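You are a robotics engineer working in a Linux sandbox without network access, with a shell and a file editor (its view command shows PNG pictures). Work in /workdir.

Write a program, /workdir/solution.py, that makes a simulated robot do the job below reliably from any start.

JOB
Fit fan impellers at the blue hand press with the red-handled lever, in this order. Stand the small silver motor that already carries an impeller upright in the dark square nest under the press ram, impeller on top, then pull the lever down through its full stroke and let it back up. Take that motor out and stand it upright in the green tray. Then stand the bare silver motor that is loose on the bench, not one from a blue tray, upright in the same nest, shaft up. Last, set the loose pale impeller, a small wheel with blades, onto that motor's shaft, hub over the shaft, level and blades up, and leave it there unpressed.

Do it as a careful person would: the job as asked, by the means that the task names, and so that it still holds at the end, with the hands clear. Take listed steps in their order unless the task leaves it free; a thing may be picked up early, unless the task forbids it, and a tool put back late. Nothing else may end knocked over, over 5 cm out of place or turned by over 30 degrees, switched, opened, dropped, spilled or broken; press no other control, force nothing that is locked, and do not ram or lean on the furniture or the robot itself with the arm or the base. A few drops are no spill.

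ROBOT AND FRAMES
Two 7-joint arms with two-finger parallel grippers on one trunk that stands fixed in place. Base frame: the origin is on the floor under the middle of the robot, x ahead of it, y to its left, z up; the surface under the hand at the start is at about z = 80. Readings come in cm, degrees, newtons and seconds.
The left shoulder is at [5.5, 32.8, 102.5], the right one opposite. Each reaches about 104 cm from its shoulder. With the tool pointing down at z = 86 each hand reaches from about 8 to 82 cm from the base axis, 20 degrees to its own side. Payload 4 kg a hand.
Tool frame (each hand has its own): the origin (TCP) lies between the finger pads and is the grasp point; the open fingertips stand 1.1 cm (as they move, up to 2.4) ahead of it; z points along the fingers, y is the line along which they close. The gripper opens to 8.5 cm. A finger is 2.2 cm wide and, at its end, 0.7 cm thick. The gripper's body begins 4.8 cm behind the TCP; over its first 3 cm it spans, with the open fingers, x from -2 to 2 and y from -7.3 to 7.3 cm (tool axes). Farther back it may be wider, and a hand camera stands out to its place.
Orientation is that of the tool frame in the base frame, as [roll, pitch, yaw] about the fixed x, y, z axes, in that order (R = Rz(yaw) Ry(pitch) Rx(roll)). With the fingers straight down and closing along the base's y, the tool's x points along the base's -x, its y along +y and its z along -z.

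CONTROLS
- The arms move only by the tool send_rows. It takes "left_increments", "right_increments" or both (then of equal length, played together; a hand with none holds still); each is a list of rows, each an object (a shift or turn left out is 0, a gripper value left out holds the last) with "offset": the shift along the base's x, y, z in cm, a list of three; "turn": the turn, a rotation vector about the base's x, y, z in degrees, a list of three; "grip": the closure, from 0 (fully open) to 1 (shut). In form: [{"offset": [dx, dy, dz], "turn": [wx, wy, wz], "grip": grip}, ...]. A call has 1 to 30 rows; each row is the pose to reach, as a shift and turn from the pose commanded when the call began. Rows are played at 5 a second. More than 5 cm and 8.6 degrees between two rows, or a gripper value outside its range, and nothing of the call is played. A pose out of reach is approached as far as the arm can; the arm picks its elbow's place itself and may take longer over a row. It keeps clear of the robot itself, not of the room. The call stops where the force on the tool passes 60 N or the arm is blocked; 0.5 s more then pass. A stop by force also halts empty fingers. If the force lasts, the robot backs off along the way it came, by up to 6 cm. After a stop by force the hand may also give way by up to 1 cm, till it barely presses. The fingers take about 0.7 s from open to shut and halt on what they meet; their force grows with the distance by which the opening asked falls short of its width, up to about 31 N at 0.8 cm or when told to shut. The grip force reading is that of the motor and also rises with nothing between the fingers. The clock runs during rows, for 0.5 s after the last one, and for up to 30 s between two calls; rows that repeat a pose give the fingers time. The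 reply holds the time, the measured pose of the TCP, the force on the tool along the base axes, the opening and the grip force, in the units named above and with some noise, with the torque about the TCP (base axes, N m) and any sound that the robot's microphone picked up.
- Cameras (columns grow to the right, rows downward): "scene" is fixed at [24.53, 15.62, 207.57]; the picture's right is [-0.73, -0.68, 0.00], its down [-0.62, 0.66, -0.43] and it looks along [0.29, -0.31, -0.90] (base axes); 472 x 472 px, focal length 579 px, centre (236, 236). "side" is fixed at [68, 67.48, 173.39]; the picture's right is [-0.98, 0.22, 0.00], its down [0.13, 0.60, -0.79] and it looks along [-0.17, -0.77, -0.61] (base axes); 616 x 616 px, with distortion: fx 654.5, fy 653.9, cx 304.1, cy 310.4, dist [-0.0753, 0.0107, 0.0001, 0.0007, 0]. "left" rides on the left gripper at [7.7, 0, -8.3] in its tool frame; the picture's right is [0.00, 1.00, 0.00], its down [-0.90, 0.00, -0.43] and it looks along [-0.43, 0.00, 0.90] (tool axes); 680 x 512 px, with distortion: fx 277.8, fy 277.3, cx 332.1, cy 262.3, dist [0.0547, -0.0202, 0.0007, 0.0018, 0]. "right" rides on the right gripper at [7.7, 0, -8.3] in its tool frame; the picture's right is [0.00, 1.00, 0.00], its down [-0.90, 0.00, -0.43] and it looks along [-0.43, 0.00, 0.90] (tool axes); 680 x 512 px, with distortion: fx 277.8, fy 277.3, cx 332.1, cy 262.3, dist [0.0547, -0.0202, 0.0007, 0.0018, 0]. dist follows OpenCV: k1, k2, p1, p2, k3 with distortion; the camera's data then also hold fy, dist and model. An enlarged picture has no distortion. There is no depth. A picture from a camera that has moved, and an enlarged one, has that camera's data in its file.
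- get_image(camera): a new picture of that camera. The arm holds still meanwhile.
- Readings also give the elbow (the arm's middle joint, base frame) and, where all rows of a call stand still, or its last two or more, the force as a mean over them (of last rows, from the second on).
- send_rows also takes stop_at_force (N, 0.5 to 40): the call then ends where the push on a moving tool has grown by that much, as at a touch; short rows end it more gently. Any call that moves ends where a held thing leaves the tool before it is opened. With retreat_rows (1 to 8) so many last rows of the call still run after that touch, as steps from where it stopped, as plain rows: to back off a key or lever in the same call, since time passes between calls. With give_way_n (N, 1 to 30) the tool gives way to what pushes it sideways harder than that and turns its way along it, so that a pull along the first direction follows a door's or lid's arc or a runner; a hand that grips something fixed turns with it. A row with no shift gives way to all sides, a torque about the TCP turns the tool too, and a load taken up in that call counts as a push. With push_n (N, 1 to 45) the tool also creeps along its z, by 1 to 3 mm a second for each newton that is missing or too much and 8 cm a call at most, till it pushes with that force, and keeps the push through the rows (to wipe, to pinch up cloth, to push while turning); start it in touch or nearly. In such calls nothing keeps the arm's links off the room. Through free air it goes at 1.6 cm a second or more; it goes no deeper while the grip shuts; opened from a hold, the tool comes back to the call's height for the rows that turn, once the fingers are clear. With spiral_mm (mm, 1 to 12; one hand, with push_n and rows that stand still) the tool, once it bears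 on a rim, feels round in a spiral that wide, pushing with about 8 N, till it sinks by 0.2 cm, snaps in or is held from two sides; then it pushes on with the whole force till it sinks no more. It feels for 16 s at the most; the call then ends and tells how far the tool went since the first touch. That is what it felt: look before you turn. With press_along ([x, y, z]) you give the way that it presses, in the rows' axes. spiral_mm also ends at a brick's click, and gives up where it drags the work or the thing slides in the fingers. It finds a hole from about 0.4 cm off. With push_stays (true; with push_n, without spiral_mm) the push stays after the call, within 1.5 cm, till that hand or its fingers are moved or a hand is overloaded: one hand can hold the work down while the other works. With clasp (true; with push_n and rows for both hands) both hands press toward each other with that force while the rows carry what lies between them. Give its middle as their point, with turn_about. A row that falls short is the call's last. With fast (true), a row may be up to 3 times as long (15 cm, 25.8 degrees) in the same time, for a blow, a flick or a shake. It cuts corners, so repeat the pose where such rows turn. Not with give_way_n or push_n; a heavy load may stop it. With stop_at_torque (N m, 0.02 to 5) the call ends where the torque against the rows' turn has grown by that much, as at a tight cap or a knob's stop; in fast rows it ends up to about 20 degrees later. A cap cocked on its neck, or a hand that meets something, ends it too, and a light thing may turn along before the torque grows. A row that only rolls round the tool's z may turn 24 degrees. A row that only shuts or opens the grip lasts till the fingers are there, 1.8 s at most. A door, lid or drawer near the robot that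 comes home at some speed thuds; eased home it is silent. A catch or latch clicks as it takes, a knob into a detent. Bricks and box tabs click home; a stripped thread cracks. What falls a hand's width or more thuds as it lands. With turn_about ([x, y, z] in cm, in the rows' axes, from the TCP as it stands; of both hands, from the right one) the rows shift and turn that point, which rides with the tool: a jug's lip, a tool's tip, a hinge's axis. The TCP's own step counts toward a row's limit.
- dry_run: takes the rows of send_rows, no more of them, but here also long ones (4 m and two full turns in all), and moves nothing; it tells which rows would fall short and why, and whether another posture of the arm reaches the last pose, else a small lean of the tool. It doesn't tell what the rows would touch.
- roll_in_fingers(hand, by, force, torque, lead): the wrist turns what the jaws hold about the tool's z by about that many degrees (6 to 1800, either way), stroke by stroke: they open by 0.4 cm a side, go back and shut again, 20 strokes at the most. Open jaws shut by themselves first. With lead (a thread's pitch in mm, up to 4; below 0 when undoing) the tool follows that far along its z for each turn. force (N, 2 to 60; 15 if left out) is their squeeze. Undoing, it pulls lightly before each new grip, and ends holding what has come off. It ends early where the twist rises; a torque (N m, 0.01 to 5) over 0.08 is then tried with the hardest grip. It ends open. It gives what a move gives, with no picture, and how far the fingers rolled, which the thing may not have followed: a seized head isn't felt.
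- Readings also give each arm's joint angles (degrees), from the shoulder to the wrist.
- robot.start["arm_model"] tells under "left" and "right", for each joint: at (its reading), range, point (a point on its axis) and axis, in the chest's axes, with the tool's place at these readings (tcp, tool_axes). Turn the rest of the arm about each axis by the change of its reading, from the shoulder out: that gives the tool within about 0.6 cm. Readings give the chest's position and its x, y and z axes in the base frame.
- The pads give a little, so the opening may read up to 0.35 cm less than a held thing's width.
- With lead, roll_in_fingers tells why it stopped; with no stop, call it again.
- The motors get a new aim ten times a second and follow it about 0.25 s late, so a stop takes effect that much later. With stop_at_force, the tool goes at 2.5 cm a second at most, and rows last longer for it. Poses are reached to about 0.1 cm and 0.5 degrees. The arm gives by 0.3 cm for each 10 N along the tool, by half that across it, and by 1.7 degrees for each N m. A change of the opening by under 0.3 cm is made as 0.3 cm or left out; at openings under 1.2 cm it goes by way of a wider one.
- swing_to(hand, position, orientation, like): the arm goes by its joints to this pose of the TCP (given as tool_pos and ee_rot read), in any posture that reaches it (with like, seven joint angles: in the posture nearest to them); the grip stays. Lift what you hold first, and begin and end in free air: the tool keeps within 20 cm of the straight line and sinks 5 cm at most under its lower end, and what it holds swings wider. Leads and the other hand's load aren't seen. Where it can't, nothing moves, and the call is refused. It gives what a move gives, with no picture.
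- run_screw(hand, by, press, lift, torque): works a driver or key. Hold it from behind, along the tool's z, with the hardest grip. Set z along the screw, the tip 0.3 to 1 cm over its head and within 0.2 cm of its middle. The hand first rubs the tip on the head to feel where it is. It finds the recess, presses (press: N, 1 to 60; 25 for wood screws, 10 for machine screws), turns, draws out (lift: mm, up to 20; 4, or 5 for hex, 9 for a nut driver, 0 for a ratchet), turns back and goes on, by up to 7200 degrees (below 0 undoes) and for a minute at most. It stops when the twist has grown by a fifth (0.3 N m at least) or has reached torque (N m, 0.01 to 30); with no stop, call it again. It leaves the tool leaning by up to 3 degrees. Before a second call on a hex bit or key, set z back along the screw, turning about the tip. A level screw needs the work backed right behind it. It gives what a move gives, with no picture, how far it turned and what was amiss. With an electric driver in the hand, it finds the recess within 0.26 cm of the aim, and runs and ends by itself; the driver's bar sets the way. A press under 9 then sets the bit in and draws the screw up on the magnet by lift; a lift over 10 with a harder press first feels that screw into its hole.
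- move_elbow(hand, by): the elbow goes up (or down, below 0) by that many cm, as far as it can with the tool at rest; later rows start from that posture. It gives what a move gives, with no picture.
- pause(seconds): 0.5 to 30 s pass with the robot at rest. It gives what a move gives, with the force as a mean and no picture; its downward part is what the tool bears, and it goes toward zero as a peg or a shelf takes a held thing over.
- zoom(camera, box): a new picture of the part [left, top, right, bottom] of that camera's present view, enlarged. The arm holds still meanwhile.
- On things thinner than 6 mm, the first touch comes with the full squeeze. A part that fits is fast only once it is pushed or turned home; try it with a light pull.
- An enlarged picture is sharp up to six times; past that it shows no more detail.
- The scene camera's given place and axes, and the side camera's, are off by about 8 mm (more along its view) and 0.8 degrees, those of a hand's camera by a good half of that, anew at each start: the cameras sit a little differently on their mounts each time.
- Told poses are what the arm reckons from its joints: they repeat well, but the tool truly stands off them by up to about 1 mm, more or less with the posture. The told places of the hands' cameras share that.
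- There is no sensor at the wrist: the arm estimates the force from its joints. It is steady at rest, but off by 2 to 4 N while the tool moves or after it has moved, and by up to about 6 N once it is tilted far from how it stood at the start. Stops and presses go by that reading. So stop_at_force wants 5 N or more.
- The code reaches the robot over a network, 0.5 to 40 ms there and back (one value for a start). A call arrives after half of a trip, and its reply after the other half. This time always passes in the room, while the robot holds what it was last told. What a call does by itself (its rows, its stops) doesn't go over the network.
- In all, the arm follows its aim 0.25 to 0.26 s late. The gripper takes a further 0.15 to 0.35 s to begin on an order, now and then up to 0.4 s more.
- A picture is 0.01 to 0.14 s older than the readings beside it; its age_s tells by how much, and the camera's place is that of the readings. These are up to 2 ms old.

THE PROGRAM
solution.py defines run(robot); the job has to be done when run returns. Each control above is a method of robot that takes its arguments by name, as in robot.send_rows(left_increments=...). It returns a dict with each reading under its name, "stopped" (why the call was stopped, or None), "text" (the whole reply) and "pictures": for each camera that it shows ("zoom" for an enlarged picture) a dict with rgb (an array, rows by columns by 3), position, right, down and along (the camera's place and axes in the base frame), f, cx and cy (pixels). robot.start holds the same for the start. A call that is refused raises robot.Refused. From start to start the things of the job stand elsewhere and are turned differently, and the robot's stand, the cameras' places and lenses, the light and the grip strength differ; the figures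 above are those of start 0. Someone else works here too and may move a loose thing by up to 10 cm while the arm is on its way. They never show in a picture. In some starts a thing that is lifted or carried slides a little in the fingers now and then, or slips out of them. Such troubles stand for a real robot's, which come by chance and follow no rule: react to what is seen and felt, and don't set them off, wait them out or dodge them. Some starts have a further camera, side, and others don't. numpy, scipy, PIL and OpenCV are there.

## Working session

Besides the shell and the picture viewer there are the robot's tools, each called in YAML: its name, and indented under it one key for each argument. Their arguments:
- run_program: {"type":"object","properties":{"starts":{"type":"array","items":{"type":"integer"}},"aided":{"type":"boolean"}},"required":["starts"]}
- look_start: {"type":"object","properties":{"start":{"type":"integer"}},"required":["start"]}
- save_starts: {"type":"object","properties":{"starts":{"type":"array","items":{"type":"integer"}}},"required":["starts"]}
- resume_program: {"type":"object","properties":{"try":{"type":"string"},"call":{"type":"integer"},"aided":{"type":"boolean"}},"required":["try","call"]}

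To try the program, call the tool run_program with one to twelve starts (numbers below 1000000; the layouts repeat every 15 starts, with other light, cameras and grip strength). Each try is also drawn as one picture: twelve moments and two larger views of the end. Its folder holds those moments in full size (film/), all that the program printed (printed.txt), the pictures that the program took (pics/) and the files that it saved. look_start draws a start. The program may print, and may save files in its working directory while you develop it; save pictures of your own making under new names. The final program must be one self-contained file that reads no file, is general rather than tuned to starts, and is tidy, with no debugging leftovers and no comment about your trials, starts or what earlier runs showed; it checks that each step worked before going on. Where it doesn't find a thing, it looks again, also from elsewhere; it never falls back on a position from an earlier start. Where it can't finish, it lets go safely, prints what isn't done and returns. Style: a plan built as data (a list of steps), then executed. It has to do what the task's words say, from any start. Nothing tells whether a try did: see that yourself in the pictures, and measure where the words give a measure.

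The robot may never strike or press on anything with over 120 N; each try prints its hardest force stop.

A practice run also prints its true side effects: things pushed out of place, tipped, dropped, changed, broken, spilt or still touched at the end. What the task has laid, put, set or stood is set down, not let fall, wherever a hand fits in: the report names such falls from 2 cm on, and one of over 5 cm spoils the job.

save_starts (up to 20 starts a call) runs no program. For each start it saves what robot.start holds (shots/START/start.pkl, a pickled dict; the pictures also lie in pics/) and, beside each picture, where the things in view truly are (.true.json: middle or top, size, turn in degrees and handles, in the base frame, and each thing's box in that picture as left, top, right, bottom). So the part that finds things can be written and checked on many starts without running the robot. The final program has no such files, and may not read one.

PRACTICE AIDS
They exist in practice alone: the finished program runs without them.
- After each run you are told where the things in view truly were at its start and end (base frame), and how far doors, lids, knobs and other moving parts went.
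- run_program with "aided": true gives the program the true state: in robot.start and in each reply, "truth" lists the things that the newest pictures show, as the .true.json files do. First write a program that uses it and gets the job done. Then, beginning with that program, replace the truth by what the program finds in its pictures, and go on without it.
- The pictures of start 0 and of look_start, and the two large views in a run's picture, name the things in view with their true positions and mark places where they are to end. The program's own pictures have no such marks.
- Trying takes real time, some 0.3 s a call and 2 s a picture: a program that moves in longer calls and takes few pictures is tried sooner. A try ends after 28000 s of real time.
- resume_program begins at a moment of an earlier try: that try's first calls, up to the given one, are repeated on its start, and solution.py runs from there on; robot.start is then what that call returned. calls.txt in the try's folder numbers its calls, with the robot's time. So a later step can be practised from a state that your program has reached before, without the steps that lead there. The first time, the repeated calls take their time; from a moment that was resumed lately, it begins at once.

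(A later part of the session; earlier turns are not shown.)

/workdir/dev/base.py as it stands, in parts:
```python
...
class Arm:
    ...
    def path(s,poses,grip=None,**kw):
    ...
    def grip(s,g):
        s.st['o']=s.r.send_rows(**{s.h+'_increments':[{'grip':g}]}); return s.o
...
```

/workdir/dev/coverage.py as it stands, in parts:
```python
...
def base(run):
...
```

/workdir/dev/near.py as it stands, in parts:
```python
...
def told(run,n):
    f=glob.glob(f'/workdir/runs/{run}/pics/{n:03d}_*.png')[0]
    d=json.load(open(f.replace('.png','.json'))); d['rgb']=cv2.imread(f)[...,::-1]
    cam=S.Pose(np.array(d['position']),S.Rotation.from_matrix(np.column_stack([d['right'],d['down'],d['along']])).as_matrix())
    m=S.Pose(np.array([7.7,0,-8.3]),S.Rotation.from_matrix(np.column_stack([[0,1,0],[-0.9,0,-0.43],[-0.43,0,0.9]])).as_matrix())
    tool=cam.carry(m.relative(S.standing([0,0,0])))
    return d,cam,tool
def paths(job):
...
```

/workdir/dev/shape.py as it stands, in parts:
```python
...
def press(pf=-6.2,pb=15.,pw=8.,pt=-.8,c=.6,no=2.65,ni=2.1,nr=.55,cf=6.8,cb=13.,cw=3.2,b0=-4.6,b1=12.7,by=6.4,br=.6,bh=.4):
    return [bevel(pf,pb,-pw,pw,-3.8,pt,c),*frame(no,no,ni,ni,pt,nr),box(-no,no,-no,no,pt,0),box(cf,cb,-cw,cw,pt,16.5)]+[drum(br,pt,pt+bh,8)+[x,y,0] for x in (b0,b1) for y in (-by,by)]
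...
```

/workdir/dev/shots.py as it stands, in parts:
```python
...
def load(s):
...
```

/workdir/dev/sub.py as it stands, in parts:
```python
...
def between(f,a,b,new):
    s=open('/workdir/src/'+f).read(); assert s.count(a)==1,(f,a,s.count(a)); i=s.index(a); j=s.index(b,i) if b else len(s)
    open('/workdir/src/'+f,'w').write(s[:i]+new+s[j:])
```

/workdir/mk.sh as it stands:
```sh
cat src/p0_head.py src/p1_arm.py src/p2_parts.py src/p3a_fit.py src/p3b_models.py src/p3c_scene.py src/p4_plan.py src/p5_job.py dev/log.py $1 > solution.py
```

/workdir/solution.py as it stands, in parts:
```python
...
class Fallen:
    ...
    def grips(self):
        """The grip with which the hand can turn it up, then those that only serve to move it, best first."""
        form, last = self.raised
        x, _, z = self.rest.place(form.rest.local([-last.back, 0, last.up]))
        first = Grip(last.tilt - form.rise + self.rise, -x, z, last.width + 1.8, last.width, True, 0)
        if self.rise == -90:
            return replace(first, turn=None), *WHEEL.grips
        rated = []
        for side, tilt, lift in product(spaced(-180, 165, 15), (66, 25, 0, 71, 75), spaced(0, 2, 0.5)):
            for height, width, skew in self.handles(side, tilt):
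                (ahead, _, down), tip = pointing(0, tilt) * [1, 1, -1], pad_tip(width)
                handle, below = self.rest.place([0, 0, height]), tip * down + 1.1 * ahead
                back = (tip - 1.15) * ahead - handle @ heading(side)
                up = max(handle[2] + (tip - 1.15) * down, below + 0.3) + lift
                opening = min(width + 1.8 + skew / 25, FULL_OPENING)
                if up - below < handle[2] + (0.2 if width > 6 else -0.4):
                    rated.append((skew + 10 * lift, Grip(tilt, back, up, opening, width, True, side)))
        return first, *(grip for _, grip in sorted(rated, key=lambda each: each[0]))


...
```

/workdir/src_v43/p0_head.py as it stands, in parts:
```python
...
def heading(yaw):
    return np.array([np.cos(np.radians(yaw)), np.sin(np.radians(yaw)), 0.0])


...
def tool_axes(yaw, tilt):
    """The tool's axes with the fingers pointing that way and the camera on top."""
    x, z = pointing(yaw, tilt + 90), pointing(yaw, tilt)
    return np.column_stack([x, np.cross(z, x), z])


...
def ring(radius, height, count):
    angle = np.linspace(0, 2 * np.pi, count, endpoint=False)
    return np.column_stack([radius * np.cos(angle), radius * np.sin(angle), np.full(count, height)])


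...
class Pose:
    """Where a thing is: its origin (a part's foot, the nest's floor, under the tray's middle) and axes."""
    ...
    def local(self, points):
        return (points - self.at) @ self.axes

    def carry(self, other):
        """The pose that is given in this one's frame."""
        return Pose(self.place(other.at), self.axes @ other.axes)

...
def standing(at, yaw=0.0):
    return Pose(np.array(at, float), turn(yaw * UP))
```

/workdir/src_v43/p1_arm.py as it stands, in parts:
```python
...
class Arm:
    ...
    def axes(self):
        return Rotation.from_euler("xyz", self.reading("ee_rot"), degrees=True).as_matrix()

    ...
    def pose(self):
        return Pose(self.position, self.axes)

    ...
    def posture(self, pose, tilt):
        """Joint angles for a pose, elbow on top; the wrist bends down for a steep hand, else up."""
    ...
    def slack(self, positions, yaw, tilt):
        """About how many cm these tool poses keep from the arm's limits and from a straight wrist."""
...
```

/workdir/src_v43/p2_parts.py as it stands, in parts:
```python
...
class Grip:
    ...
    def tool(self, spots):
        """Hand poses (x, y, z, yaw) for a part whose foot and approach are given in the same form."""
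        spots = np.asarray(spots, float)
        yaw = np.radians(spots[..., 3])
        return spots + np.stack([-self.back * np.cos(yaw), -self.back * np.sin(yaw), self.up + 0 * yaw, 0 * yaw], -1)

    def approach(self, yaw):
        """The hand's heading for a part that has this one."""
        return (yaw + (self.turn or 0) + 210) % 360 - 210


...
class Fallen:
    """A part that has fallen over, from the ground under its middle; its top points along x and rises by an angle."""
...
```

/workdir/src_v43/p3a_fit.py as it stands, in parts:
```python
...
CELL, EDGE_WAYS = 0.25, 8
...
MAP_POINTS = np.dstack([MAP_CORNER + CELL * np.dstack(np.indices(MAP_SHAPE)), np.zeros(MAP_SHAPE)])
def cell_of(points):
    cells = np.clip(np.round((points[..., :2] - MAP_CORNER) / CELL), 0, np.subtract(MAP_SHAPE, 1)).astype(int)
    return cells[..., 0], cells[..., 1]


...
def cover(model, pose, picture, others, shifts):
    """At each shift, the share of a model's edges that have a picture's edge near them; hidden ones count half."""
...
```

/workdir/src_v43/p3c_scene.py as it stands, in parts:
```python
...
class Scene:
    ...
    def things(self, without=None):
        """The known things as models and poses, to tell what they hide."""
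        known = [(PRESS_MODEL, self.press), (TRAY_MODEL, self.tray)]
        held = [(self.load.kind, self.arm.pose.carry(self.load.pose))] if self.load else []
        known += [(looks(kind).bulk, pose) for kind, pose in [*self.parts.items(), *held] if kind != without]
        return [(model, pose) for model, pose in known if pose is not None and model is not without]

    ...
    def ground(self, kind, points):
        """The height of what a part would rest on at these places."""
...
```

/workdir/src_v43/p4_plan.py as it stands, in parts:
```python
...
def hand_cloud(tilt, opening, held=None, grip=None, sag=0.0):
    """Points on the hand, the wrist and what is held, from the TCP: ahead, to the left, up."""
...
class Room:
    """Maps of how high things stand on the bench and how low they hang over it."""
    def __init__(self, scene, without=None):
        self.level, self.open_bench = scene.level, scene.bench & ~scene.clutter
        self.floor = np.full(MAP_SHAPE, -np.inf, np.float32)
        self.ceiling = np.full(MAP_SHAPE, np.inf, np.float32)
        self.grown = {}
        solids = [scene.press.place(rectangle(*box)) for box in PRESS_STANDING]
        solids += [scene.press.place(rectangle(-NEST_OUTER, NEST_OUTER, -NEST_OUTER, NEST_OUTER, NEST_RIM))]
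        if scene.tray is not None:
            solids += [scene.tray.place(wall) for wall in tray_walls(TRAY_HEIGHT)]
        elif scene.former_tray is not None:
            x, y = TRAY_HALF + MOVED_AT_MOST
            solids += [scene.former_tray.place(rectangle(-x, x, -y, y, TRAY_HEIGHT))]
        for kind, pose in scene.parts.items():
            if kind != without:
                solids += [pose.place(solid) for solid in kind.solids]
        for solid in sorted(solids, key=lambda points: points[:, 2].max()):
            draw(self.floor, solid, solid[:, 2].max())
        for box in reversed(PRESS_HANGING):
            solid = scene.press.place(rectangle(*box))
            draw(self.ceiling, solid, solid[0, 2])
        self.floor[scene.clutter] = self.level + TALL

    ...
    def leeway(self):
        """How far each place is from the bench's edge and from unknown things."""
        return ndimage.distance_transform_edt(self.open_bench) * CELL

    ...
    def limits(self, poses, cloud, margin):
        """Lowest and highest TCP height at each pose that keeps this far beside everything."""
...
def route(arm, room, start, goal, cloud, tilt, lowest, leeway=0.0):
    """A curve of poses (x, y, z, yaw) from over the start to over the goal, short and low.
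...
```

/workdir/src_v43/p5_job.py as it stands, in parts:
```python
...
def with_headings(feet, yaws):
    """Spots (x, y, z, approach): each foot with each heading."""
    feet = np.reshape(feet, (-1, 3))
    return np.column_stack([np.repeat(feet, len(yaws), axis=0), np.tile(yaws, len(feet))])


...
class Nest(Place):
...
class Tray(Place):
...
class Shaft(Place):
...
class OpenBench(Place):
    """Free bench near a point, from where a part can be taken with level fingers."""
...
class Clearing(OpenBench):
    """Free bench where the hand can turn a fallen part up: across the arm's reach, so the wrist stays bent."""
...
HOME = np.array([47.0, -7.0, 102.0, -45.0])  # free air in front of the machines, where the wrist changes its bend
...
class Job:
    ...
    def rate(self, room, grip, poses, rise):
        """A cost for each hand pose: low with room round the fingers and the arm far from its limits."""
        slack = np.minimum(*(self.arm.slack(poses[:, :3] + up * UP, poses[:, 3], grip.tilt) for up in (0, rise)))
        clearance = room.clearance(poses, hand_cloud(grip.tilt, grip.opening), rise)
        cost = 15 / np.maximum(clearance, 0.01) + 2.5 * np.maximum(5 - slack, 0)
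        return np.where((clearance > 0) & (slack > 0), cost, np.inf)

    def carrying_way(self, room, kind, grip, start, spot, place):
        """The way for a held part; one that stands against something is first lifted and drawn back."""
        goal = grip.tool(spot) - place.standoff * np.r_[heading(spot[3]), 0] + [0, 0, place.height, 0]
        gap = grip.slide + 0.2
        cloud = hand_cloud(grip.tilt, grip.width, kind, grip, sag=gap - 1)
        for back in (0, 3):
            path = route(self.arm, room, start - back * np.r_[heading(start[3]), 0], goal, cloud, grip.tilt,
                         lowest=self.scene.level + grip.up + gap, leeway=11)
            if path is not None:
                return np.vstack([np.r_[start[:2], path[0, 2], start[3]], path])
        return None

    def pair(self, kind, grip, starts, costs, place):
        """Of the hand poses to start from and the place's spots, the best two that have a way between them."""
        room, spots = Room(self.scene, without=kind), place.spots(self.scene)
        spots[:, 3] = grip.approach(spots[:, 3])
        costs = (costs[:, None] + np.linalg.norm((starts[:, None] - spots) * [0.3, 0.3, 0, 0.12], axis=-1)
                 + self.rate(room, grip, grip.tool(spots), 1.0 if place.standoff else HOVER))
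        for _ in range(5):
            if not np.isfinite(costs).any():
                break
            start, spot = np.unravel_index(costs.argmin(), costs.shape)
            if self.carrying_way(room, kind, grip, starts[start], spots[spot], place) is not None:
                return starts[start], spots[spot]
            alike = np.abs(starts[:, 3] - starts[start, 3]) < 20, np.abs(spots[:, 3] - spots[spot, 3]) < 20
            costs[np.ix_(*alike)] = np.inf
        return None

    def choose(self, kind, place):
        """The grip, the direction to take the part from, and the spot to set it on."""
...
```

View /workdir/v/t.png

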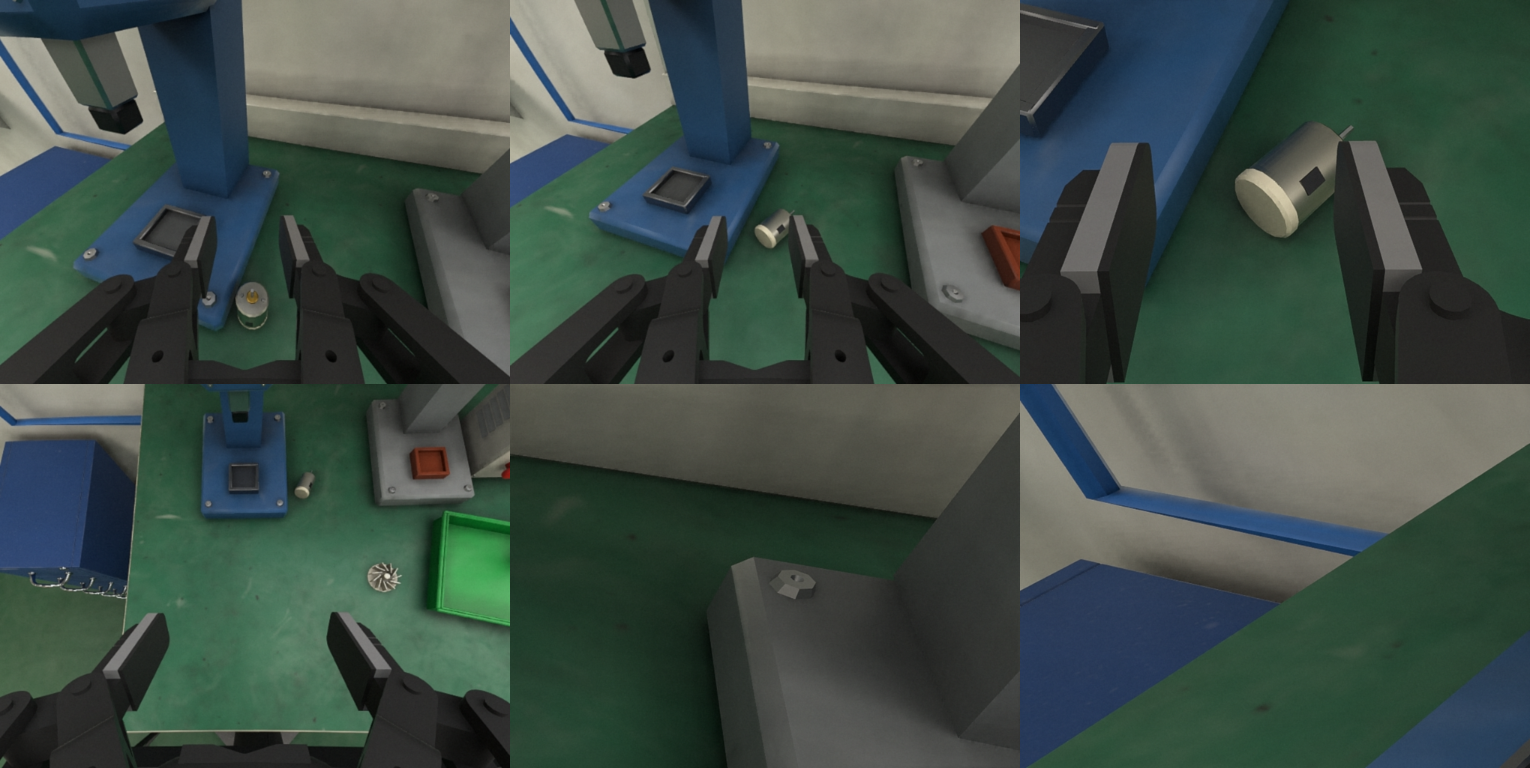

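```bash
cd /workdir && sh mk.sh && cat > dev/why.py <<'E'
import sys; sys.path.insert(0,'/workdir/dev')
from near import *
def home(job): job.arm.reply=dict(job.arm.reply,left_tool_pos=list(S.HOME[:3]),left_ee_rot=list(S.Rotation.from_matrix(S.tool_axes(S.HOME[3],70)).as_euler('xyz',degrees=True)))
def why(job,kind,grips=None):
    sc=job.scene; part=sc.parts[kind]; room=S.Room(sc,without=kind)
    for g in grips or kind.grips:
        p=g.tool(S.with_headings(part.at,[g.approach(part.yaw)]))
        cloud=S.hand_cloud(g.tilt,g.opening); low,high=room.limits(p,cloud,0.25)
        sl=min(job.arm.slack(p[:,:3]+u*S.UP,p[:,3],g.tilt)[0] for u in (0,S.HOVER))
        if sl>-2 and (low[0]-p[0,2]<3): print(f"tilt {g.tilt:4.0f} yaw {p[0,3]:5.0f} w {g.width:.1f} up {g.up:.1f} | below {p[0,2]-low[0]:5.1f} above {high[0]-p[0,2]:5.1f} slack {sl:5.1f} cost {job.rate(room,g,p,S.HOVER)[0]:.0f}")
if __name__=='__main__':
    job=base('039_start137'); sc=job.scene; home(job); print(sc.press.at,{k.name:v.at.round(1) for k,v in sc.parts.items()})
    del sc.parts[S.BARE],sc.parts[S.FITTED]; kind=S.Fallen(S.BARE,0); sc.parts[kind]=S.standing([68.9,-9.1,sc.level],-20)
    why(job,kind)
    for t in (True,False):
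        try: print(job.choose(kind,S.Clearing(sc.parts[kind].at,kind,t)))
        except S.NoWay: print('no way')
E
python dev/why.py
```

```text
[68.01202055  2.96799752 83.85635309] {'motor with the loose impeller': array([56.8,  9.9, 80. ]), 'bare motor': array([64.5, -7. , 80. ]), 'impeller': array([ 50. , -22.1,  80. ])}
tilt   66 yaw   -20 w 2.8 up 2.3 | below  -1.5 above   inf slack  13.8 cost inf
tilt   25 yaw   -20 w 2.8 up 2.9 | below   0.0 above   2.6 slack   6.5 cost inf
tilt   71 yaw   -20 w 2.8 up 2.1 | below  -1.8 above   inf slack  18.3 cost inf
tilt   75 yaw   -20 w 2.8 up 2.0 | below  -2.1 above   inf slack  19.0 cost inf
tilt   66 yaw   -20 w 2.8 up 2.8 | below  -1.0 above   inf slack  13.6 cost inf
tilt   25 yaw   -20 w 2.8 up 3.4 | below   0.5 above   2.1 slack   6.4 cost inf
tilt   71 yaw   -20 w 2.8 up 2.6 | below  -1.3 above   inf slack  18.0 cost inf
tilt   75 yaw   -20 w 2.8 up 2.5 | below  -1.6 above   inf slack  18.9 cost inf
tilt   66 yaw   -35 w 2.8 up 2.3 | below  -1.8 above  16.6 slack  13.4 cost inf
tilt   25 yaw   -35 w 2.8 up 2.9 | below  -1.6 above -25.7 slack   6.9 cost inf
tilt   71 yaw   -35 w 2.8 up 2.1 | below  -2.4 above  17.5 slack  18.0 cost inf
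tilt   75 yaw   -35 w 2.8 up 2.0 | below  -2.9 above  18.4 slack  17.6 cost inf
tilt   66 yaw    -5 w 2.8 up 2.3 | below  -1.5 above   inf slack  16.2 cost inf
tilt   25 yaw    -5 w 2.8 up 2.9 | below   0.4 above   2.6 slack   4.9 cost inf
tilt   71 yaw    -5 w 2.8 up 2.1 | below  -1.8 above   inf slack  18.6 cost inf
tilt   75 yaw    -5 w 2.8 up 2.0 | below  -2.1 above   inf slack  18.2 cost inf
tilt   66 yaw   -35 w 2.8 up 2.8 | below  -1.3 above  16.1 slack  13.0 cost inf
tilt   25 yaw   -35 w 2.8 up 3.4 | below  -1.1 above -26.2 slack   6.8 cost inf
tilt   71 yaw   -35 w 2.8 up 2.6 | below  -1.9 above  17.0 slack  17.9 cost inf
tilt   75 yaw   -35 w 2.8 up 2.5 | below  -2.4 above  17.9 slack  17.5 cost inf
tilt   66 yaw    -5 w 2.8 up 2.8 | below  -1.0 above   inf slack  16.0 cost inf
tilt   25 yaw    -5 w 2.8 up 3.4 | below   0.9 above   2.1 slack   4.8 cost inf
tilt   71 yaw    -5 w 2.8 up 2.6 | below  -1.3 above   inf slack  18.7 cost inf
tilt   75 yaw    -5 w 2.8 up 2.5 | below  -1.6 above   inf slack  18.2 cost inf
tilt   66 yaw   -50 w 2.8 up 2.3 | below  -2.2 above   5.0 slack  14.0 cost inf
tilt   25 yaw   -50 w 2.8 up 2.9 | below  -0.6 above -30.9 slack   6.1 cost inf
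tilt   66 yaw    10 w 2.8 up 2.3 | below  -1.2 above   inf slack  12.0 cost inf
tilt   25 yaw    10 w 2.8 up 2.9 | below   0.5 above   4.8 slack   2.3 cost inf
tilt   71 yaw    10 w 2.8 up 2.1 | below  -1.7 above   inf slack  12.0 cost inf
tilt   75 yaw    10 w 2.8 up 2.0 | below  -2.1 above   inf slack  11.9 cost inf
tilt   25 yaw   -80 w 5.6 up 2.6 | below   1.5 above -25.4 slack   1.4 cost inf
tilt   66 yaw   -50 w 2.8 up 2.8 | below  -1.7 above   4.5 slack  13.8 cost inf
tilt   25 yaw   -50 w 2.8 up 3.4 | below  -0.1 above -31.4 slack   6.0 cost inf
tilt   71 yaw   -50 w 2.8 up 2.6 | below  -2.7 above   6.4 slack  18.0 cost inf
tilt   66 yaw    10 w 2.8 up 2.8 | below  -0.7 above   inf slack  12.0 cost inf
tilt   25 yaw    10 w 2.8 up 3.4 | below   1.0 above   4.3 slack   2.2 cost inf
tilt   71 yaw    10 w 2.8 up 2.6 | below  -1.2 above   inf slack  12.1 cost inf
tilt   75 yaw    10 w 2.8 up 2.5 | below  -1.6 above   inf slack  12.0 cost inf
tilt   25 yaw   -80 w 5.6 up 3.1 | below   2.0 above -25.9 slack   1.3 cost inf
tilt   25 yaw   -65 w 2.8 up 2.9 | below   0.4 above -25.7 slack   4.3 cost inf
tilt   66 yaw    25 w 2.8 up 2.3 | below  -0.5 above   inf slack   4.5 cost inf
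tilt   25 yaw    25 w 2.8 up 2.9 | below  -1.3 above   inf slack  -0.9 cost inf
tilt   71 yaw    25 w 2.8 up 2.1 | below  -0.4 above   inf slack   4.3 cost inf
tilt   75 yaw    25 w 2.8 up 2.0 | below   1.1 above   inf slack   4.0 cost inf
tilt   25 yaw   -65 w 2.8 up 3.4 | below   0.9 above -26.2 slack   4.2 cost inf
tilt   66 yaw    25 w 2.8 up 2.8 | below   0.0 above   inf slack   4.6 cost inf
tilt   25 yaw    25 w 2.8 up 3.4 | below  -0.8 above   inf slack  -1.0 cost inf
tilt   71 yaw    25 w 2.8 up 2.6 | below   0.1 above   inf slack   4.4 cost inf
tilt   75 yaw    25 w 2.8 up 2.5 | below   1.6 above   inf slack   4.1 cost inf
no way
no way
```

```bash
cd /workdir && sed -n 96,116p runs/043_start167/calls.txt | tr '\n' ';'; python - <<'E'
import sys; sys.path.insert(0,'/workdir/dev')
from why import *
np.set_printoptions(precision=1,suppress=True,linewidth=150)
for n in (121,132): 
    d,cam,tool=told('043_start167',n); print(tool.at,np.degrees(np.arctan2(tool.axes[1,2],tool.axes[0,2])),d.get('time'))
job=base('039_start137'); sc=job.scene; home(job); del sc.parts[S.FITTED]
kind=S.BARE; place=S.OpenBench(sc.parts[kind].at)
g,y,s=job.choose(kind,place); print(g,y,s)
p=job.carrying_way(S.Room(sc,without=kind),kind,g,g.tool(np.r_[sc.parts[kind].at,y]),s,place); print(p[[0,1,5,10,20,30,50,70,100]])
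E
```

```text
96 165.7 s send_rows;97 170.6 s move_elbow;98 171.6 s pause;99 171.6 s get_image;100 172.6 s pause;101 172.7 s zoom;102 173.4 s send_rows;103 176.6 s send_rows;104 177.9 s send_rows;105 179.7 s send_rows;106 181.1 s send_rows;107 182.6 s send_rows;108 183.7 s pause;109 183.7 s get_image;110 185.1 s pause;111 185.1 s zoom;112 189.5 s pause;113 189.5 s zoom;114 191.1 s pause;115 191.1 s zoom;116 195.4 s send_rows;[63.4 -7.2 92.7] 19.58620740545984 None
[ 59.3 -10.   91. ] 19.559057693977863 None
Grip(tilt=70, back=1.2, up=5.95, opening=3.6, width=0.3, blind=True, turn=None, slide=2.3) 20.0 [ 55.5 -10.   80.1  20. ]
[[ 63.4  -7.4  91.5  20. ]
 [ 63.4  -7.4  91.5  20. ]
 [ 63.1  -7.9  91.5  19.5]
 [ 62.8  -8.4  91.5  19.1]
 [ 62.3  -9.   90.7  18.8]
 [ 61.7  -9.4  90.   19. ]
 [ 60.3  -9.5  88.7  20.1]
 [ 58.6  -9.4  88.5  21.2]
 [ 54.4 -10.4  88.5  20. ]]
```

```bash
cd /workdir && cat > dev/cover2.py <<'E'
import sys; sys.path.insert(0,'/workdir/dev')
from why import *
from collections import Counter
NAMES=('fitted','pressed','bare','wheel')
def samples(run,n=8):
    job=base(run); sc=job.scene; out=[]; rng=np.random.default_rng(int(run[-3:]))
    for kind,place,g,p,others in paths(job):
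        sc.parts=dict(others); room=S.Room(sc)
        along=np.r_[0,np.cumsum(np.linalg.norm(np.diff(p,axis=0)*[1,1,1,.45],axis=1))]
        if kind is S.WHEEL:
            extra=np.linspace(p[-1],p[-1]+np.r_[8*S.heading(p[-1,3]),0],20); p=np.vstack([p,extra]); along=np.r_[along,along[-1]+np.linspace(0,16,20)]
        for fallen in (False,True):
            for _ in range(n):
                form=S.Fallen(kind,kind.repose[0]) if fallen else kind
                q=p[np.searchsorted(along,rng.uniform(0,along[-1]))]; foot=q[:3]+g.back*S.heading(q[3])
                for _ in range(200):
                    yaw=rng.uniform(-180,180)
                    at=foot+rng.normal(size=3)*(2.0 if fallen else 1.2)+(3*S.heading(yaw) if fallen else 0)
                    if fallen and kind is S.BARE: at=at+rng.normal()*3*S.heading(yaw+90)
                    at[2]=sc.ground(form,at[None])[0]; pose=S.standing(at,yaw)
                    pts=pose.carry(form.rest).place(np.vstack([S.ring(r,z,12) for r,a_,b_ in kind.bulk for z in np.linspace(a_,b_,3)]))
                    cells=tuple(np.array([S.cell_of(x) for x in pts]).T)
                    if (room.floor[cells]<pts[:,2]+0.45).all() and sc.bench[S.cell_of(at)]:
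                        out.append((run,kind.name,fallen,at,yaw,{k.name:(v.at,v.axes) for k,v in others.items()})); break
    return out
def setup(s):
    run,name,fallen,at,yaw,others=s; job=base(run); sc=job.scene; home(job); kind=KINDS[name]
    form=S.Fallen(kind,kind.repose[0]) if fallen else kind
    sc.parts={KINDS[k]:S.Pose(*v) for k,v in others.items()}; sc.parts[form]=S.standing(at,yaw)
    return job,form
def one(s):
    job,form=setup(s); sc=job.scene; at=s[3]; t=time.time()
    place={S.PRESSED:S.Tray(),S.BARE:S.Nest(),S.WHEEL:S.Shaft(),S.FITTED:S.Nest()}[form.upright]
    for n,target in enumerate([S.Clearing(at,form,True),S.Clearing(at,form,False)] if form.fallen else [place,S.OpenBench(at)]):
        try: g,y,_=job.choose(form,target); return n,round(g.tilt),time.time()-t
        except S.NoWay: pass
    return None,None,time.time()-t
if __name__=='__main__':
    f='/workdir/v/samples.pkl'
    if not os.path.exists(f): pickle.dump(sum(Pool(2).map(samples,RUNS),[]),open(f,'wb'))
    ss=pickle.load(open(f,'rb'))
    if len(sys.argv)>1: ss=[s for s in ss if s[2]==(sys.argv[1]=='f')]
    res=Pool(2).map(one,ss,chunksize=4); pickle.dump(list(zip(ss,res)),open('/workdir/v/cover.pkl','wb'))
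    for name in KINDS:
        for fallen in (False,True):
            rs=[(s,r) for s,r in zip(ss,res) if s[1]==name and s[2]==fallen]
            if rs:
                print(name,'fallen' if fallen else 'upright',sum(r[0] is not None for s,r in rs),'/',len(rs),dict(Counter(r[1] for s,r in rs if r[0]==1)),'max t',round(max(r[2] for s,r in rs),1))
                print('    ',' | '.join(f"{s[0][-2:]} {' '.join(f'{v:.0f}' for v in base(s[0]).scene.press.local(s[3]))} y{s[4]:.0f}" for s,r in rs if r[0] is None))
E
time python dev/cover2.py
```

```text
motor with the loose impeller upright 111 / 111 {} max t 0.2
     
motor with the loose impeller fallen 120 / 120 {66: 65, 71: 5, 0: 9, 25: 9, 75: 1} max t 1.2
     
pressed motor upright 115 / 116 {} max t 0.4
     36 2 -5 -1 y-61
pressed motor fallen 117 / 120 {66: 49, 25: 40, 0: 6, 71: 3} max t 4.1
     27 2 -4 -1 y28 | 36 3 -12 -4 y-64 | 37 -15 -44 -3 y-41
bare motor upright 110 / 110 {} max t 0.3
     
bare motor fallen 112 / 112 {66: 53, 25: 9, 0: 10} max t 0.8
     
impeller upright 118 / 120 {} max t 0.5
     31 1 0 0 y112 | 38 1 0 0 y-124
impeller fallen 120 / 120 {66: 9} max t 0.5
     
real	2m6.381s
user	3m44.830s
sys	0m23.126s
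```

```bash
cd /workdir && cat > dev/cover3.py <<'E'
import sys; sys.path.insert(0,'/workdir/dev')
from cover2 import *
def hard(run,n=4):
    job=base(run); sc=job.scene; out=[]; rng=np.random.default_rng(int(run[-3:]))
    for kind in (S.FITTED,S.PRESSED,S.BARE):
        others={k:v for k,v in base(run).scene.parts.items() if k not in (kind,S.FITTED)}
        sc.parts=dict(others); room=S.Room(sc); form=S.Fallen(kind,kind.repose[0])
        for zone in ('side','plate'):
            for _ in range(n):
                for _ in range(400):
                    yaw=rng.uniform(-180,180)
                    at=sc.press.place([rng.uniform(-6,5),rng.choice([-1,1])*rng.uniform(9,15),0] if zone=='side' else [rng.uniform(-5,4),rng.uniform(-7,7),0])
                    at[2]=sc.ground(form,at[None])[0]; pose=S.standing(at,yaw)
                    pts=pose.carry(form.rest).place(np.vstack([S.ring(r,z,12) for r,a_,b_ in kind.bulk for z in np.linspace(a_,b_,3)]))
                    cells=tuple(np.array([S.cell_of(x) for x in pts]).T)
                    if (room.floor[cells]<pts[:,2]+0.45).all() and sc.bench[S.cell_of(at)]:
                        out.append((run,kind.name,True,at,yaw,{k.name:(v.at,v.axes) for k,v in others.items()})); break
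    return out
if __name__=='__main__':
    f='/workdir/v/hard.pkl'
    if not os.path.exists(f): pickle.dump(sum(Pool(2).map(hard,RUNS),[]),open(f,'wb'))
    ss=pickle.load(open(f,'rb'))
    res=Pool(2).map(one,ss,chunksize=4); pickle.dump(list(zip(ss,res)),open('/workdir/v/cover3.pkl','wb'))
    for name in KINDS:
        for zone in (False,True):
            rs=[(s,r) for s,r in zip(ss,res) if s[1]==name and (s[3][2]>82)==zone]
            if rs: print(name,'plate' if zone else 'side',sum(r[0] is not None for s,r in rs),'/',len(rs),dict(Counter(r[1] for s,r in rs if r[0]==1)),'max t',round(max(r[2] for s,r in rs),1))
E
time python dev/cover3.py; sed -i 's/(66, 25, 0, 71, 75), spaced/(66, 25, 0, 71, 75, 56, 35, 46), spaced/' solution.py; time python dev/cover3.py
```

```text
motor with the loose impeller side 57 / 60 {66: 26, 0: 4, 25: 18} max t 0.8
motor with the loose impeller plate 59 / 60 {66: 54, 75: 5} max t 0.9
pressed motor side 55 / 60 {66: 24, 25: 19, 0: 4} max t 1.5
pressed motor plate 60 / 60 {66: 52, 71: 6, 75: 2} max t 2.0
bare motor side 54 / 60 {25: 11, 0: 7, 66: 24, 71: 2} max t 0.7
bare motor plate 52 / 60 {66: 46, 71: 3} max t 1.0
motor with the loose impeller side 58 / 60 {66: 21, 0: 4, 46: 2, 25: 14, 35: 6, 56: 2} max t 1.1
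motor with the loose impeller plate 60 / 60 {66: 50, 56: 4, 75: 5, 46: 1} max t 1.2
pressed motor side 57 / 60 {66: 19, 46: 5, 25: 13, 56: 5, 0: 4, 35: 3} max t 1.5
pressed motor plate 60 / 60 {66: 49, 71: 6, 75: 2, 56: 3} max t 2.4
bare motor side 54 / 60 {25: 11, 0: 7, 66: 21, 71: 2, 56: 1, 35: 1, 46: 1} max t 0.8
bare motor plate 52 / 60 {66: 44, 71: 3, 56: 1, 35: 1} max t 1.3
real	1m6.252s
user	2m0.455s
sys	0m9.287s

real	1m23.412s
user	2m30.647s
sys	0m9.904s
```

```bash
cd /workdir && python dev/why.py | grep -v "cost inf"; python - <<'E'
import sys; sys.path.insert(0,'/workdir/dev')
from cover2 import *
bad=[s for s,r in pickle.load(open('/workdir/v/cover3.pkl','rb')) if r[0] is None]
for s in bad:
    job,form=setup(s); sc=job.scene; room=S.Room(sc,without=form); part=sc.parts[form]; best=[]
    for g in form.grips:
        p=g.tool(S.with_headings(part.at,[g.approach(part.yaw)])); cloud=S.hand_cloud(g.tilt,g.opening); low,high=room.limits(p,cloud,0.25)
        sl=min(job.arm.slack(p[:,:3]+u*S.UP,p[:,3],g.tilt)[0] for u in (0,3))
        if sl>0 and p[0,2]+cloud[:,2].min()>sc.level+0.1 and p[0,2]-low[0]>0.25: best.append((round(min(high[0]-p[0,2],99),1),round(g.tilt)))
    print(s[0][-3:],s[1][:6],sc.press.at[:2].round(),sc.press.local(s[3]).round(1)[:2],round(s[4]),sorted(set(best))[::-1][:3])
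E
```

```text
[68.01202055  2.96799752 83.85635309] {'motor with the loose impeller': array([56.8,  9.9, 80. ]), 'bare motor': array([64.5, -7. , 80. ]), 'impeller': array([ 50. , -22.1,  80. ])}
tilt   35 yaw    -5 w 2.8 up 3.4 | below   0.5 above  17.2 slack   9.2 cost 60
tilt   35 yaw    10 w 2.8 up 2.9 | below   0.9 above   inf slack   5.7 cost 60
tilt   46 yaw    10 w 2.8 up 2.7 | below   0.3 above   inf slack   8.9 cost 60
tilt   35 yaw    10 w 2.8 up 3.4 | below   1.4 above   inf slack   5.6 cost 60
tilt   46 yaw    10 w 2.8 up 3.2 | below   0.8 above   inf slack   8.8 cost 60
no way
(Grip(tilt=35, back=np.float64(1.421033631699633), up=np.float64(3.367791496937233), opening=np.float64(5.199999999999999), width=2.8, blind=True, turn=np.float64(15.0), slide=2.3), np.float64(-5.0), array([50.9       ,  8.9       , 80.05635309, 42.19207949]))
124 presse [68.  8.] [ -1.4 -11.2] -55 [(np.float64(4.8), 46), (np.float64(4.3), 46), (np.float64(3.8), 46)]
125 bare m [73. 13.] [ 1.9 -3.9] -130 [(np.float64(-2.3), 66), (np.float64(-2.8), 66), (np.float64(-4.7), 56)]
126 bare m [68.  8.] [ -1.6 -11.1] -139 [(np.float64(-25.4), 25), (np.float64(-25.9), 25), (np.float64(-28.7), 35)]
127 motor  [73. 13.] [  1.6 -14.8] -98 [(np.float64(-0.2), 46), (np.float64(-15.2), 56), (np.float64(-15.7), 56)]
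127 bare m [73. 13.] [ 0.9 -4.8] -166 [(np.float64(-2.3), 66), (np.float64(-2.8), 66), (np.float64(-4.6), 46)]
127 bare m [73. 13.] [ 2.  -4.8] 26 [(np.float64(-0.5), 35), (np.float64(-1.0), 35), (np.float64(-2.8), 66)]
128 bare m [78.  8.] [ 0.8 -4.5] -179 [(np.float64(-2.3), 66), (np.float64(-2.8), 66), (np.float64(-4.6), 46)]
128 bare m [78.  8.] [ 2.2 -4.1] 25 [(np.float64(-2.3), 66), (np.float64(-2.8), 66), (np.float64(-4.7), 56)]
130 bare m [68.  8.] [  4.9 -11.6] 179 [(np.float64(2.3), 35), (np.float64(2.1), 25), (np.float64(1.6), 25)]
130 bare m [68.  8.] [  2.8 -10.5] -3 []
130 bare m [68.  8.] [ 0.7 -5.6] 155 [(np.float64(4.3), 56), (np.float64(3.8), 56), (np.float64(2.2), 66)]
133 bare m [78. 18.] [ 1.8 -1.1] -83 [(np.float64(12.5), 75), (np.float64(12.4), 75), (np.float64(12.0), 75)]
135 bare m [68.  3.] [  2.8 -11.3] 159 [(np.float64(-25.7), 25), (np.float64(-26.2), 25)]
136 bare m [68.  8.] [  2.9 -11.4] -9 []
136 bare m [68.  8.] [ 0.6 -4. ] 2 [(np.float64(-2.3), 66), (np.float64(-2.8), 66), (np.float64(-4.7), 56)]
137 motor  [68.  3.] [  2.7 -12.1] 108 []
137 presse [68.  3.] [  2.9 -11.4] -173 []
137 presse [68.  3.] [  4.1 -12.8] 115 []
138 bare m [68.  8.] [  2.9 -12.3] -82 [(np.float64(-25.7), 25), (np.float64(-26.2), 25), (np.float64(-28.7), 35)]
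```

```bash
cd /workdir && python - <<'E'
import sys; sys.path.insert(0,'/workdir/dev')
from cover2 import *
np.set_printoptions(precision=0,suppress=True,linewidth=150)
for pose in (S.HOME,np.array([67,-9,83,-5.]),np.array([78,20,83,10.]),np.array([50,0,83,-30.]),np.array([45,-40,83,-60.])):
    print(pose)
    for t in (25,35,46,56,66):
        try: q=arm.posture(pose,t)
        except S.Trouble: q=None
        print('  ',t,q,arm.slack(pose[None,:3],pose[3],t).round(1))
E
```

```text
[ 47.  -7. 102. -45.]
   25 [44. 21. -0. 91. -1. 43.  1.] [15.]
   35 [ 44.  17.  -0. 103.  -2.  26.   2.] [6.]
   46 [ 44.  14.  -0. 114. -11.   5.  12.] [-4.]
   56 [ 43.  15.  -0. 124.   5. -15.  -4.] [1.]
   66 [ 43.  19.  -0. 132.   2. -37.  -1.] [5.]
[67. -9. 83. -5.]
   25 [ 40.  57.   0.  61.  21.  44. -48.] [7.]
   35 [ 43.  54.   0.  73.  42.  32. -70.] [9.]
   46 [  46.   54.    0.   82. -100.  -29.   71.] [8.]
   56 [ 48.  56.   0.  88. -74. -36.  42.] [12.]
   66 [ 50.  60.   0.  92. -60. -49.  26.] [18.]
[78. 20. 83. 10.]
   25 [ 14.  54.   0.  67.  17.  37. -36.] [8.]
   35 [ 16.  51.   0.  79.  41.  23. -61.] [5.]
   46 [ 18.  51.   0.  89. -82. -20.  61.] [4.]
   56 [ 20.  54.   0.  96. -52. -32.  29.] [9.]
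   66 [ 22.  58.   0. 100. -41. -48.  16.] [17.]
[ 50.   0.  83. -30.]
   25 [ 39.  35.   0. 110.  21.  11. -28.] [-1.]
   35 [ 40.  35.   0. 120. -30. -11.  22.] [-1.]
   46 [ 41.  39.  -0. 129. -14. -34.   4.] [6.]
   56 [ 43.  46.  -0. 135. -12. -57.  -0.] [3.]
   66 [ 44.  56.  -0. 138. -13. -80.  -3.] [1.]
[ 45. -40.  83. -60.]
   25 [62. 68.  0. 35.  1. 52. -3.] [0.]
   35 [62. 61.  0. 55.  3. 28. -4.] [5.]
   46 [ 62.  59.   0.  70.  19.   6. -20.] [-4.]
   56 [ 63.  60.   0.  79.  -9. -15.   7.] [1.]
   66 [ 63.  62.   0.  84.  -5. -33.   3.] [10.]
```

```bash
cd /workdir && sh mk.sh && sed -i 's/(66, 25, 0, 71, 75), spaced/(66, 25, 0, 71, 75, 36), spaced/' solution.py; python dev/cover3.py;  sed -i 's/(66, 25, 0, 71, 75, 36), spaced/(66, 25, 0, 71, 75, 36, 56), spaced/' solution.py; python dev/cover3.py
```

```text
motor with the loose impeller side 58 / 60 {66: 24, 0: 4, 25: 14, 36: 7} max t 1.1
motor with the loose impeller plate 59 / 60 {66: 53, 36: 1, 75: 5} max t 0.9
pressed motor side 56 / 60 {66: 22, 25: 16, 0: 4, 36: 6} max t 1.3
pressed motor plate 60 / 60 {66: 50, 71: 6, 75: 2, 36: 2} max t 1.9
bare motor side 54 / 60 {25: 11, 0: 7, 66: 22, 71: 2, 36: 2} max t 0.7
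bare motor plate 52 / 60 {66: 45, 71: 3, 36: 1} max t 1.1
motor with the loose impeller side 58 / 60 {66: 23, 0: 4, 25: 14, 36: 7, 56: 1} max t 1.2
motor with the loose impeller plate 60 / 60 {66: 51, 56: 3, 36: 1, 75: 5} max t 1.0
pressed motor side 56 / 60 {66: 21, 25: 14, 56: 4, 0: 4, 36: 5} max t 1.5
pressed motor plate 60 / 60 {66: 49, 71: 6, 75: 2, 36: 1, 56: 2} max t 2.2
bare motor side 54 / 60 {25: 11, 0: 7, 66: 22, 71: 2, 36: 2} max t 0.7
bare motor plate 52 / 60 {66: 45, 71: 3, 36: 1} max t 1.3
```

```bash
cd /workdir && python - <<'E'
import sys; sys.path.insert(0,'dev'); from sub import *
sub('p2_parts.py',('(66, 25, 0, 71, 75), spaced','(66, 25, 0, 71, 75, 36), spaced'))
sub('p4_plan.py',('''        """How far each place is from the bench's edge and from unknown things."""
        return ndimage.distance_transform_edt(self.open_bench) * CELL''','''        """How far each place is from the bench's edge, from unknown things and from what hangs low."""
        return ndimage.distance_transform_edt(self.open_bench & np.isinf(self.ceiling)) * CELL'''))
between('p5_job.py','''        for back in (0, 3):''','''    def pair(''','''        best, least = None, np.inf
        for back in (0, 3.5):
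            path = route(self.arm, room, start - back * np.r_[heading(start[3]), 0], goal, cloud, grip.tilt,
                         lowest=self.scene.level + grip.up + gap, leeway=11)
            if path is not None and path[0, 2] + back / 3 < least:
                best, least = np.vstack([np.r_[start[:2], path[0, 2], start[3]], path]), path[0, 2] + back / 3
        return best

''')
sub('p5_job.py',('"""The way for a held part; one that stands against something is first lifted and drawn back."""','"""The way for a held part; it is first drawn back if it stands against something, or saves a high lift."""'))
E
sh mk.sh && python dev/near.py && python - <<'E'
import cv2
im=cv2.imread('/workdir/v/t.png'); cv2.imwrite('/workdir/v/t.png',cv2.resize(im,None,fx=0.75,fy=0.75,interpolation=cv2.INTER_AREA))
E
```

```text
124 motor min 25.8 <7: 0.00 z 3.4 | press min  8.8 <7: 0.00 z 4.5 | bare  min 15.2 <7: 0.00 z 3.5 | impel min 22.7 <7: 0.00 z 2.8
125 motor min 25.5 <7: 0.00 z 4.4 | press min 22.8 <7: 0.00 z 4.1 | bare  min 25.0 <7: 0.00 z 3.6 | impel min 19.5 <7: 0.00 z 2.3
126 motor min 25.8 <7: 0.00 z 4.3 | press min 10.3 <7: 0.00 z 3.4 | bare  min 24.6 <7: 0.00 z 3.8 | impel min 18.7 <7: 0.00 z 2.3
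127 motor min 25.5 <7: 0.00 z 4.8 | press min 14.3 <7: 0.00 z 3.6 | bare  min 11.2 <7: 0.00 z 3.5 | impel min 25.0 <7: 0.00 z 2.2
128 motor min 25.5 <7: 0.00 z 3.7 | press min 10.4 <7: 0.00 z 3.5 | bare  min 13.9 <7: 0.00 z 3.4 | impel min 26.9 <7: 0.00 z 2.1
129 motor min 25.8 <7: 0.00 z 4.5 | press min  9.2 <7: 0.00 z 3.7 | bare  min 18.6 <7: 0.00 z 3.8 | impel min 25.3 <7: 0.00 z 2.2
130 motor min 25.5 <7: 0.00 z 4.7 | press min  9.2 <7: 0.00 z 4.0 | bare  min 22.0 <7: 0.00 z 3.4 | impel min 13.8 <7: 0.00 z 2.2
131 motor min 25.8 <7: 0.00 z 4.5 | press min 10.9 <7: 0.00 z 3.2 | bare  min 25.8 <7: 0.00 z 4.4 | impel min 25.2 <7: 0.00 z 2.3
132 motor min 25.5 <7: 0.00 z 3.6 | press min 10.5 <7: 0.00 z 3.7 | bare  min 25.5 <7: 0.00 z 4.4 | impel min 18.2 <7: 0.00 z 2.5
133 motor min 25.3 <7: 0.00 z 5.5 | press min 16.8 <7: 0.00 z 3.4 | bare  min 18.5 <7: 0.00 z 3.6 | impel min 21.3 <7: 0.00 z 2.5
134 motor min 25.8 <7: 0.00 z 3.8 | press min 13.2 <7: 0.00 z 3.3 | bare  min 25.8 <7: 0.00 z 3.6 | impel min 23.1 <7: 0.00 z 2.0
135 motor min 24.5 <7: 0.00 z 5.6 | press min 12.1 <7: 0.00 z 4.1 | bare  min 18.1 <7: 0.00 z 3.8 | impel min 23.9 <7: 0.00 z 2.4
136 motor min 25.5 <7: 0.00 z 3.8 | press min 10.8 <7: 0.00 z 4.4 | bare  min 25.5 <7: 0.00 z 4.2 | impel min 21.7 <7: 0.00 z 2.3
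137 motor min 25.8 <7: 0.00 z 4.8 | press min 11.0 <7: 0.00 z 3.6 | impel min 14.4 <7: 0.00 z 2.2
138 motor min 25.5 <7: 0.00 z 4.6 | press min 13.1 <7: 0.00 z 3.7 | bare  min 25.5 <7: 0.00 z 3.7 | impel min 21.0 <7: 0.00 z 2.4
```

View /workdir/v/t.png

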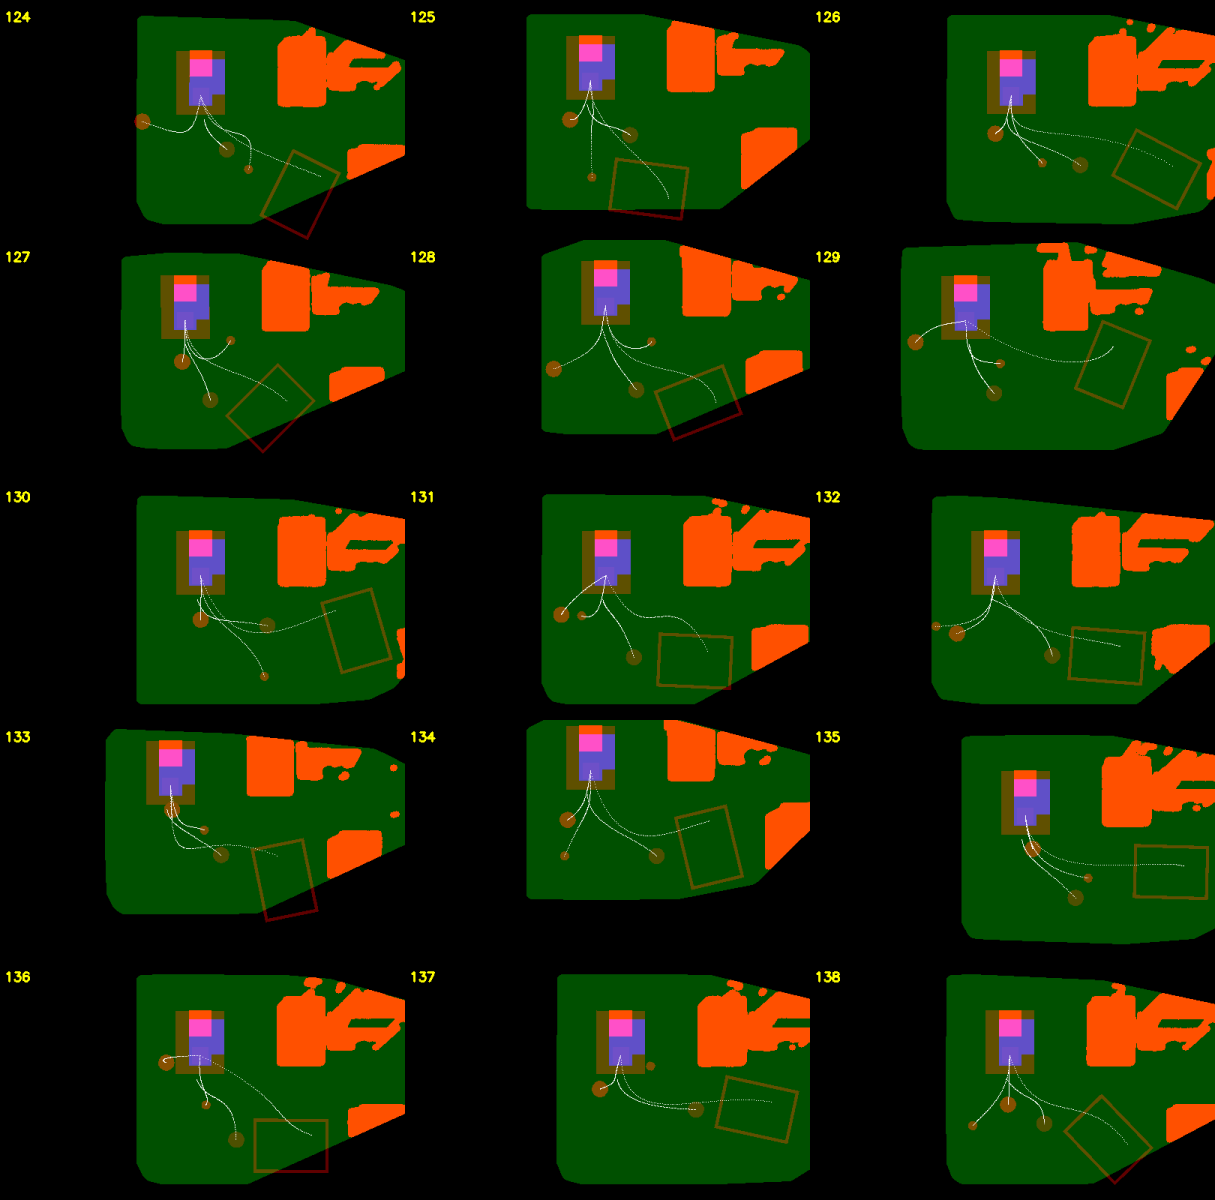

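```bash
cd /workdir && python - <<'E'
import sys; sys.path.insert(0,'dev'); from sub import *
sub('p4_plan.py',('''        """How far each place is from the bench's edge, from unknown things and from what hangs low."""
        return ndimage.distance_transform_edt(self.open_bench & np.isinf(self.ceiling)) * CELL''',
'''        """How far each place is from the bench's edge, unknown things and what hangs low; parts count less."""
        from_parts = [np.linalg.norm((MAP_POINTS - pose.at)[..., :2], axis=-1) + 3 for pose in self.parts.values()]
        return np.min([ndimage.distance_transform_edt(self.open_bench & np.isinf(self.ceiling)) * CELL, *from_parts], 0)'''),
('''        self.grown = {}
''','''        self.parts, self.grown = {kind: pose for kind, pose in scene.parts.items() if kind != without}, {}
'''),
('''        for kind, pose in scene.parts.items():
            if kind != without:
                solids += [pose.place(solid) for solid in kind.solids]
''','''        solids += [pose.place(solid) for kind, pose in self.parts.items() for solid in kind.solids]
'''))
E
sh mk.sh && python dev/near.py | cut -c1-120 | awk '{print $1,$4,$8,"|",$12,$16}' | tr '\n' ';' && python - <<'E'
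import cv2
im=cv2.imread('/workdir/v/t.png'); cv2.imwrite('/workdir/v/t.png',cv2.resize(im,None,fx=0.75,fy=0.75,interpolation=cv2.INTER_AREA))
E
awk 'length>120{print FILENAME": "FNR}' src/*.py
```

```text
124 25.8 3.4 | 8.8 4.7;125 25.5 4.4 | 24.5 3.6;126 25.8 4.3 | 10.3 3.4;127 25.5 4.8 | 14.3 3.6;128 25.5 3.7 | 10.6 3.6;129 25.8 4.5 | 9.4 3.8;130 25.5 4.7 | 7.8 4.4;131 25.8 4.5 | 10.9 3.2;132 25.5 3.6 | 10.5 3.8;133 25.3 5.5 | 9.8 4.5;134 25.8 3.8 | 13.2 3.2;135 24.5 5.6 | 10.5 4.3;136 25.5 3.8 | 10.8 4.4;137 25.8 4.8 | 14.5 3.3;138 25.5 4.6 | 13.1 3.9;src/p1_arm.py: 117
src/p3c_scene.py: 111
src/p5_job.py: 627
src/p5_job.py: 632
```

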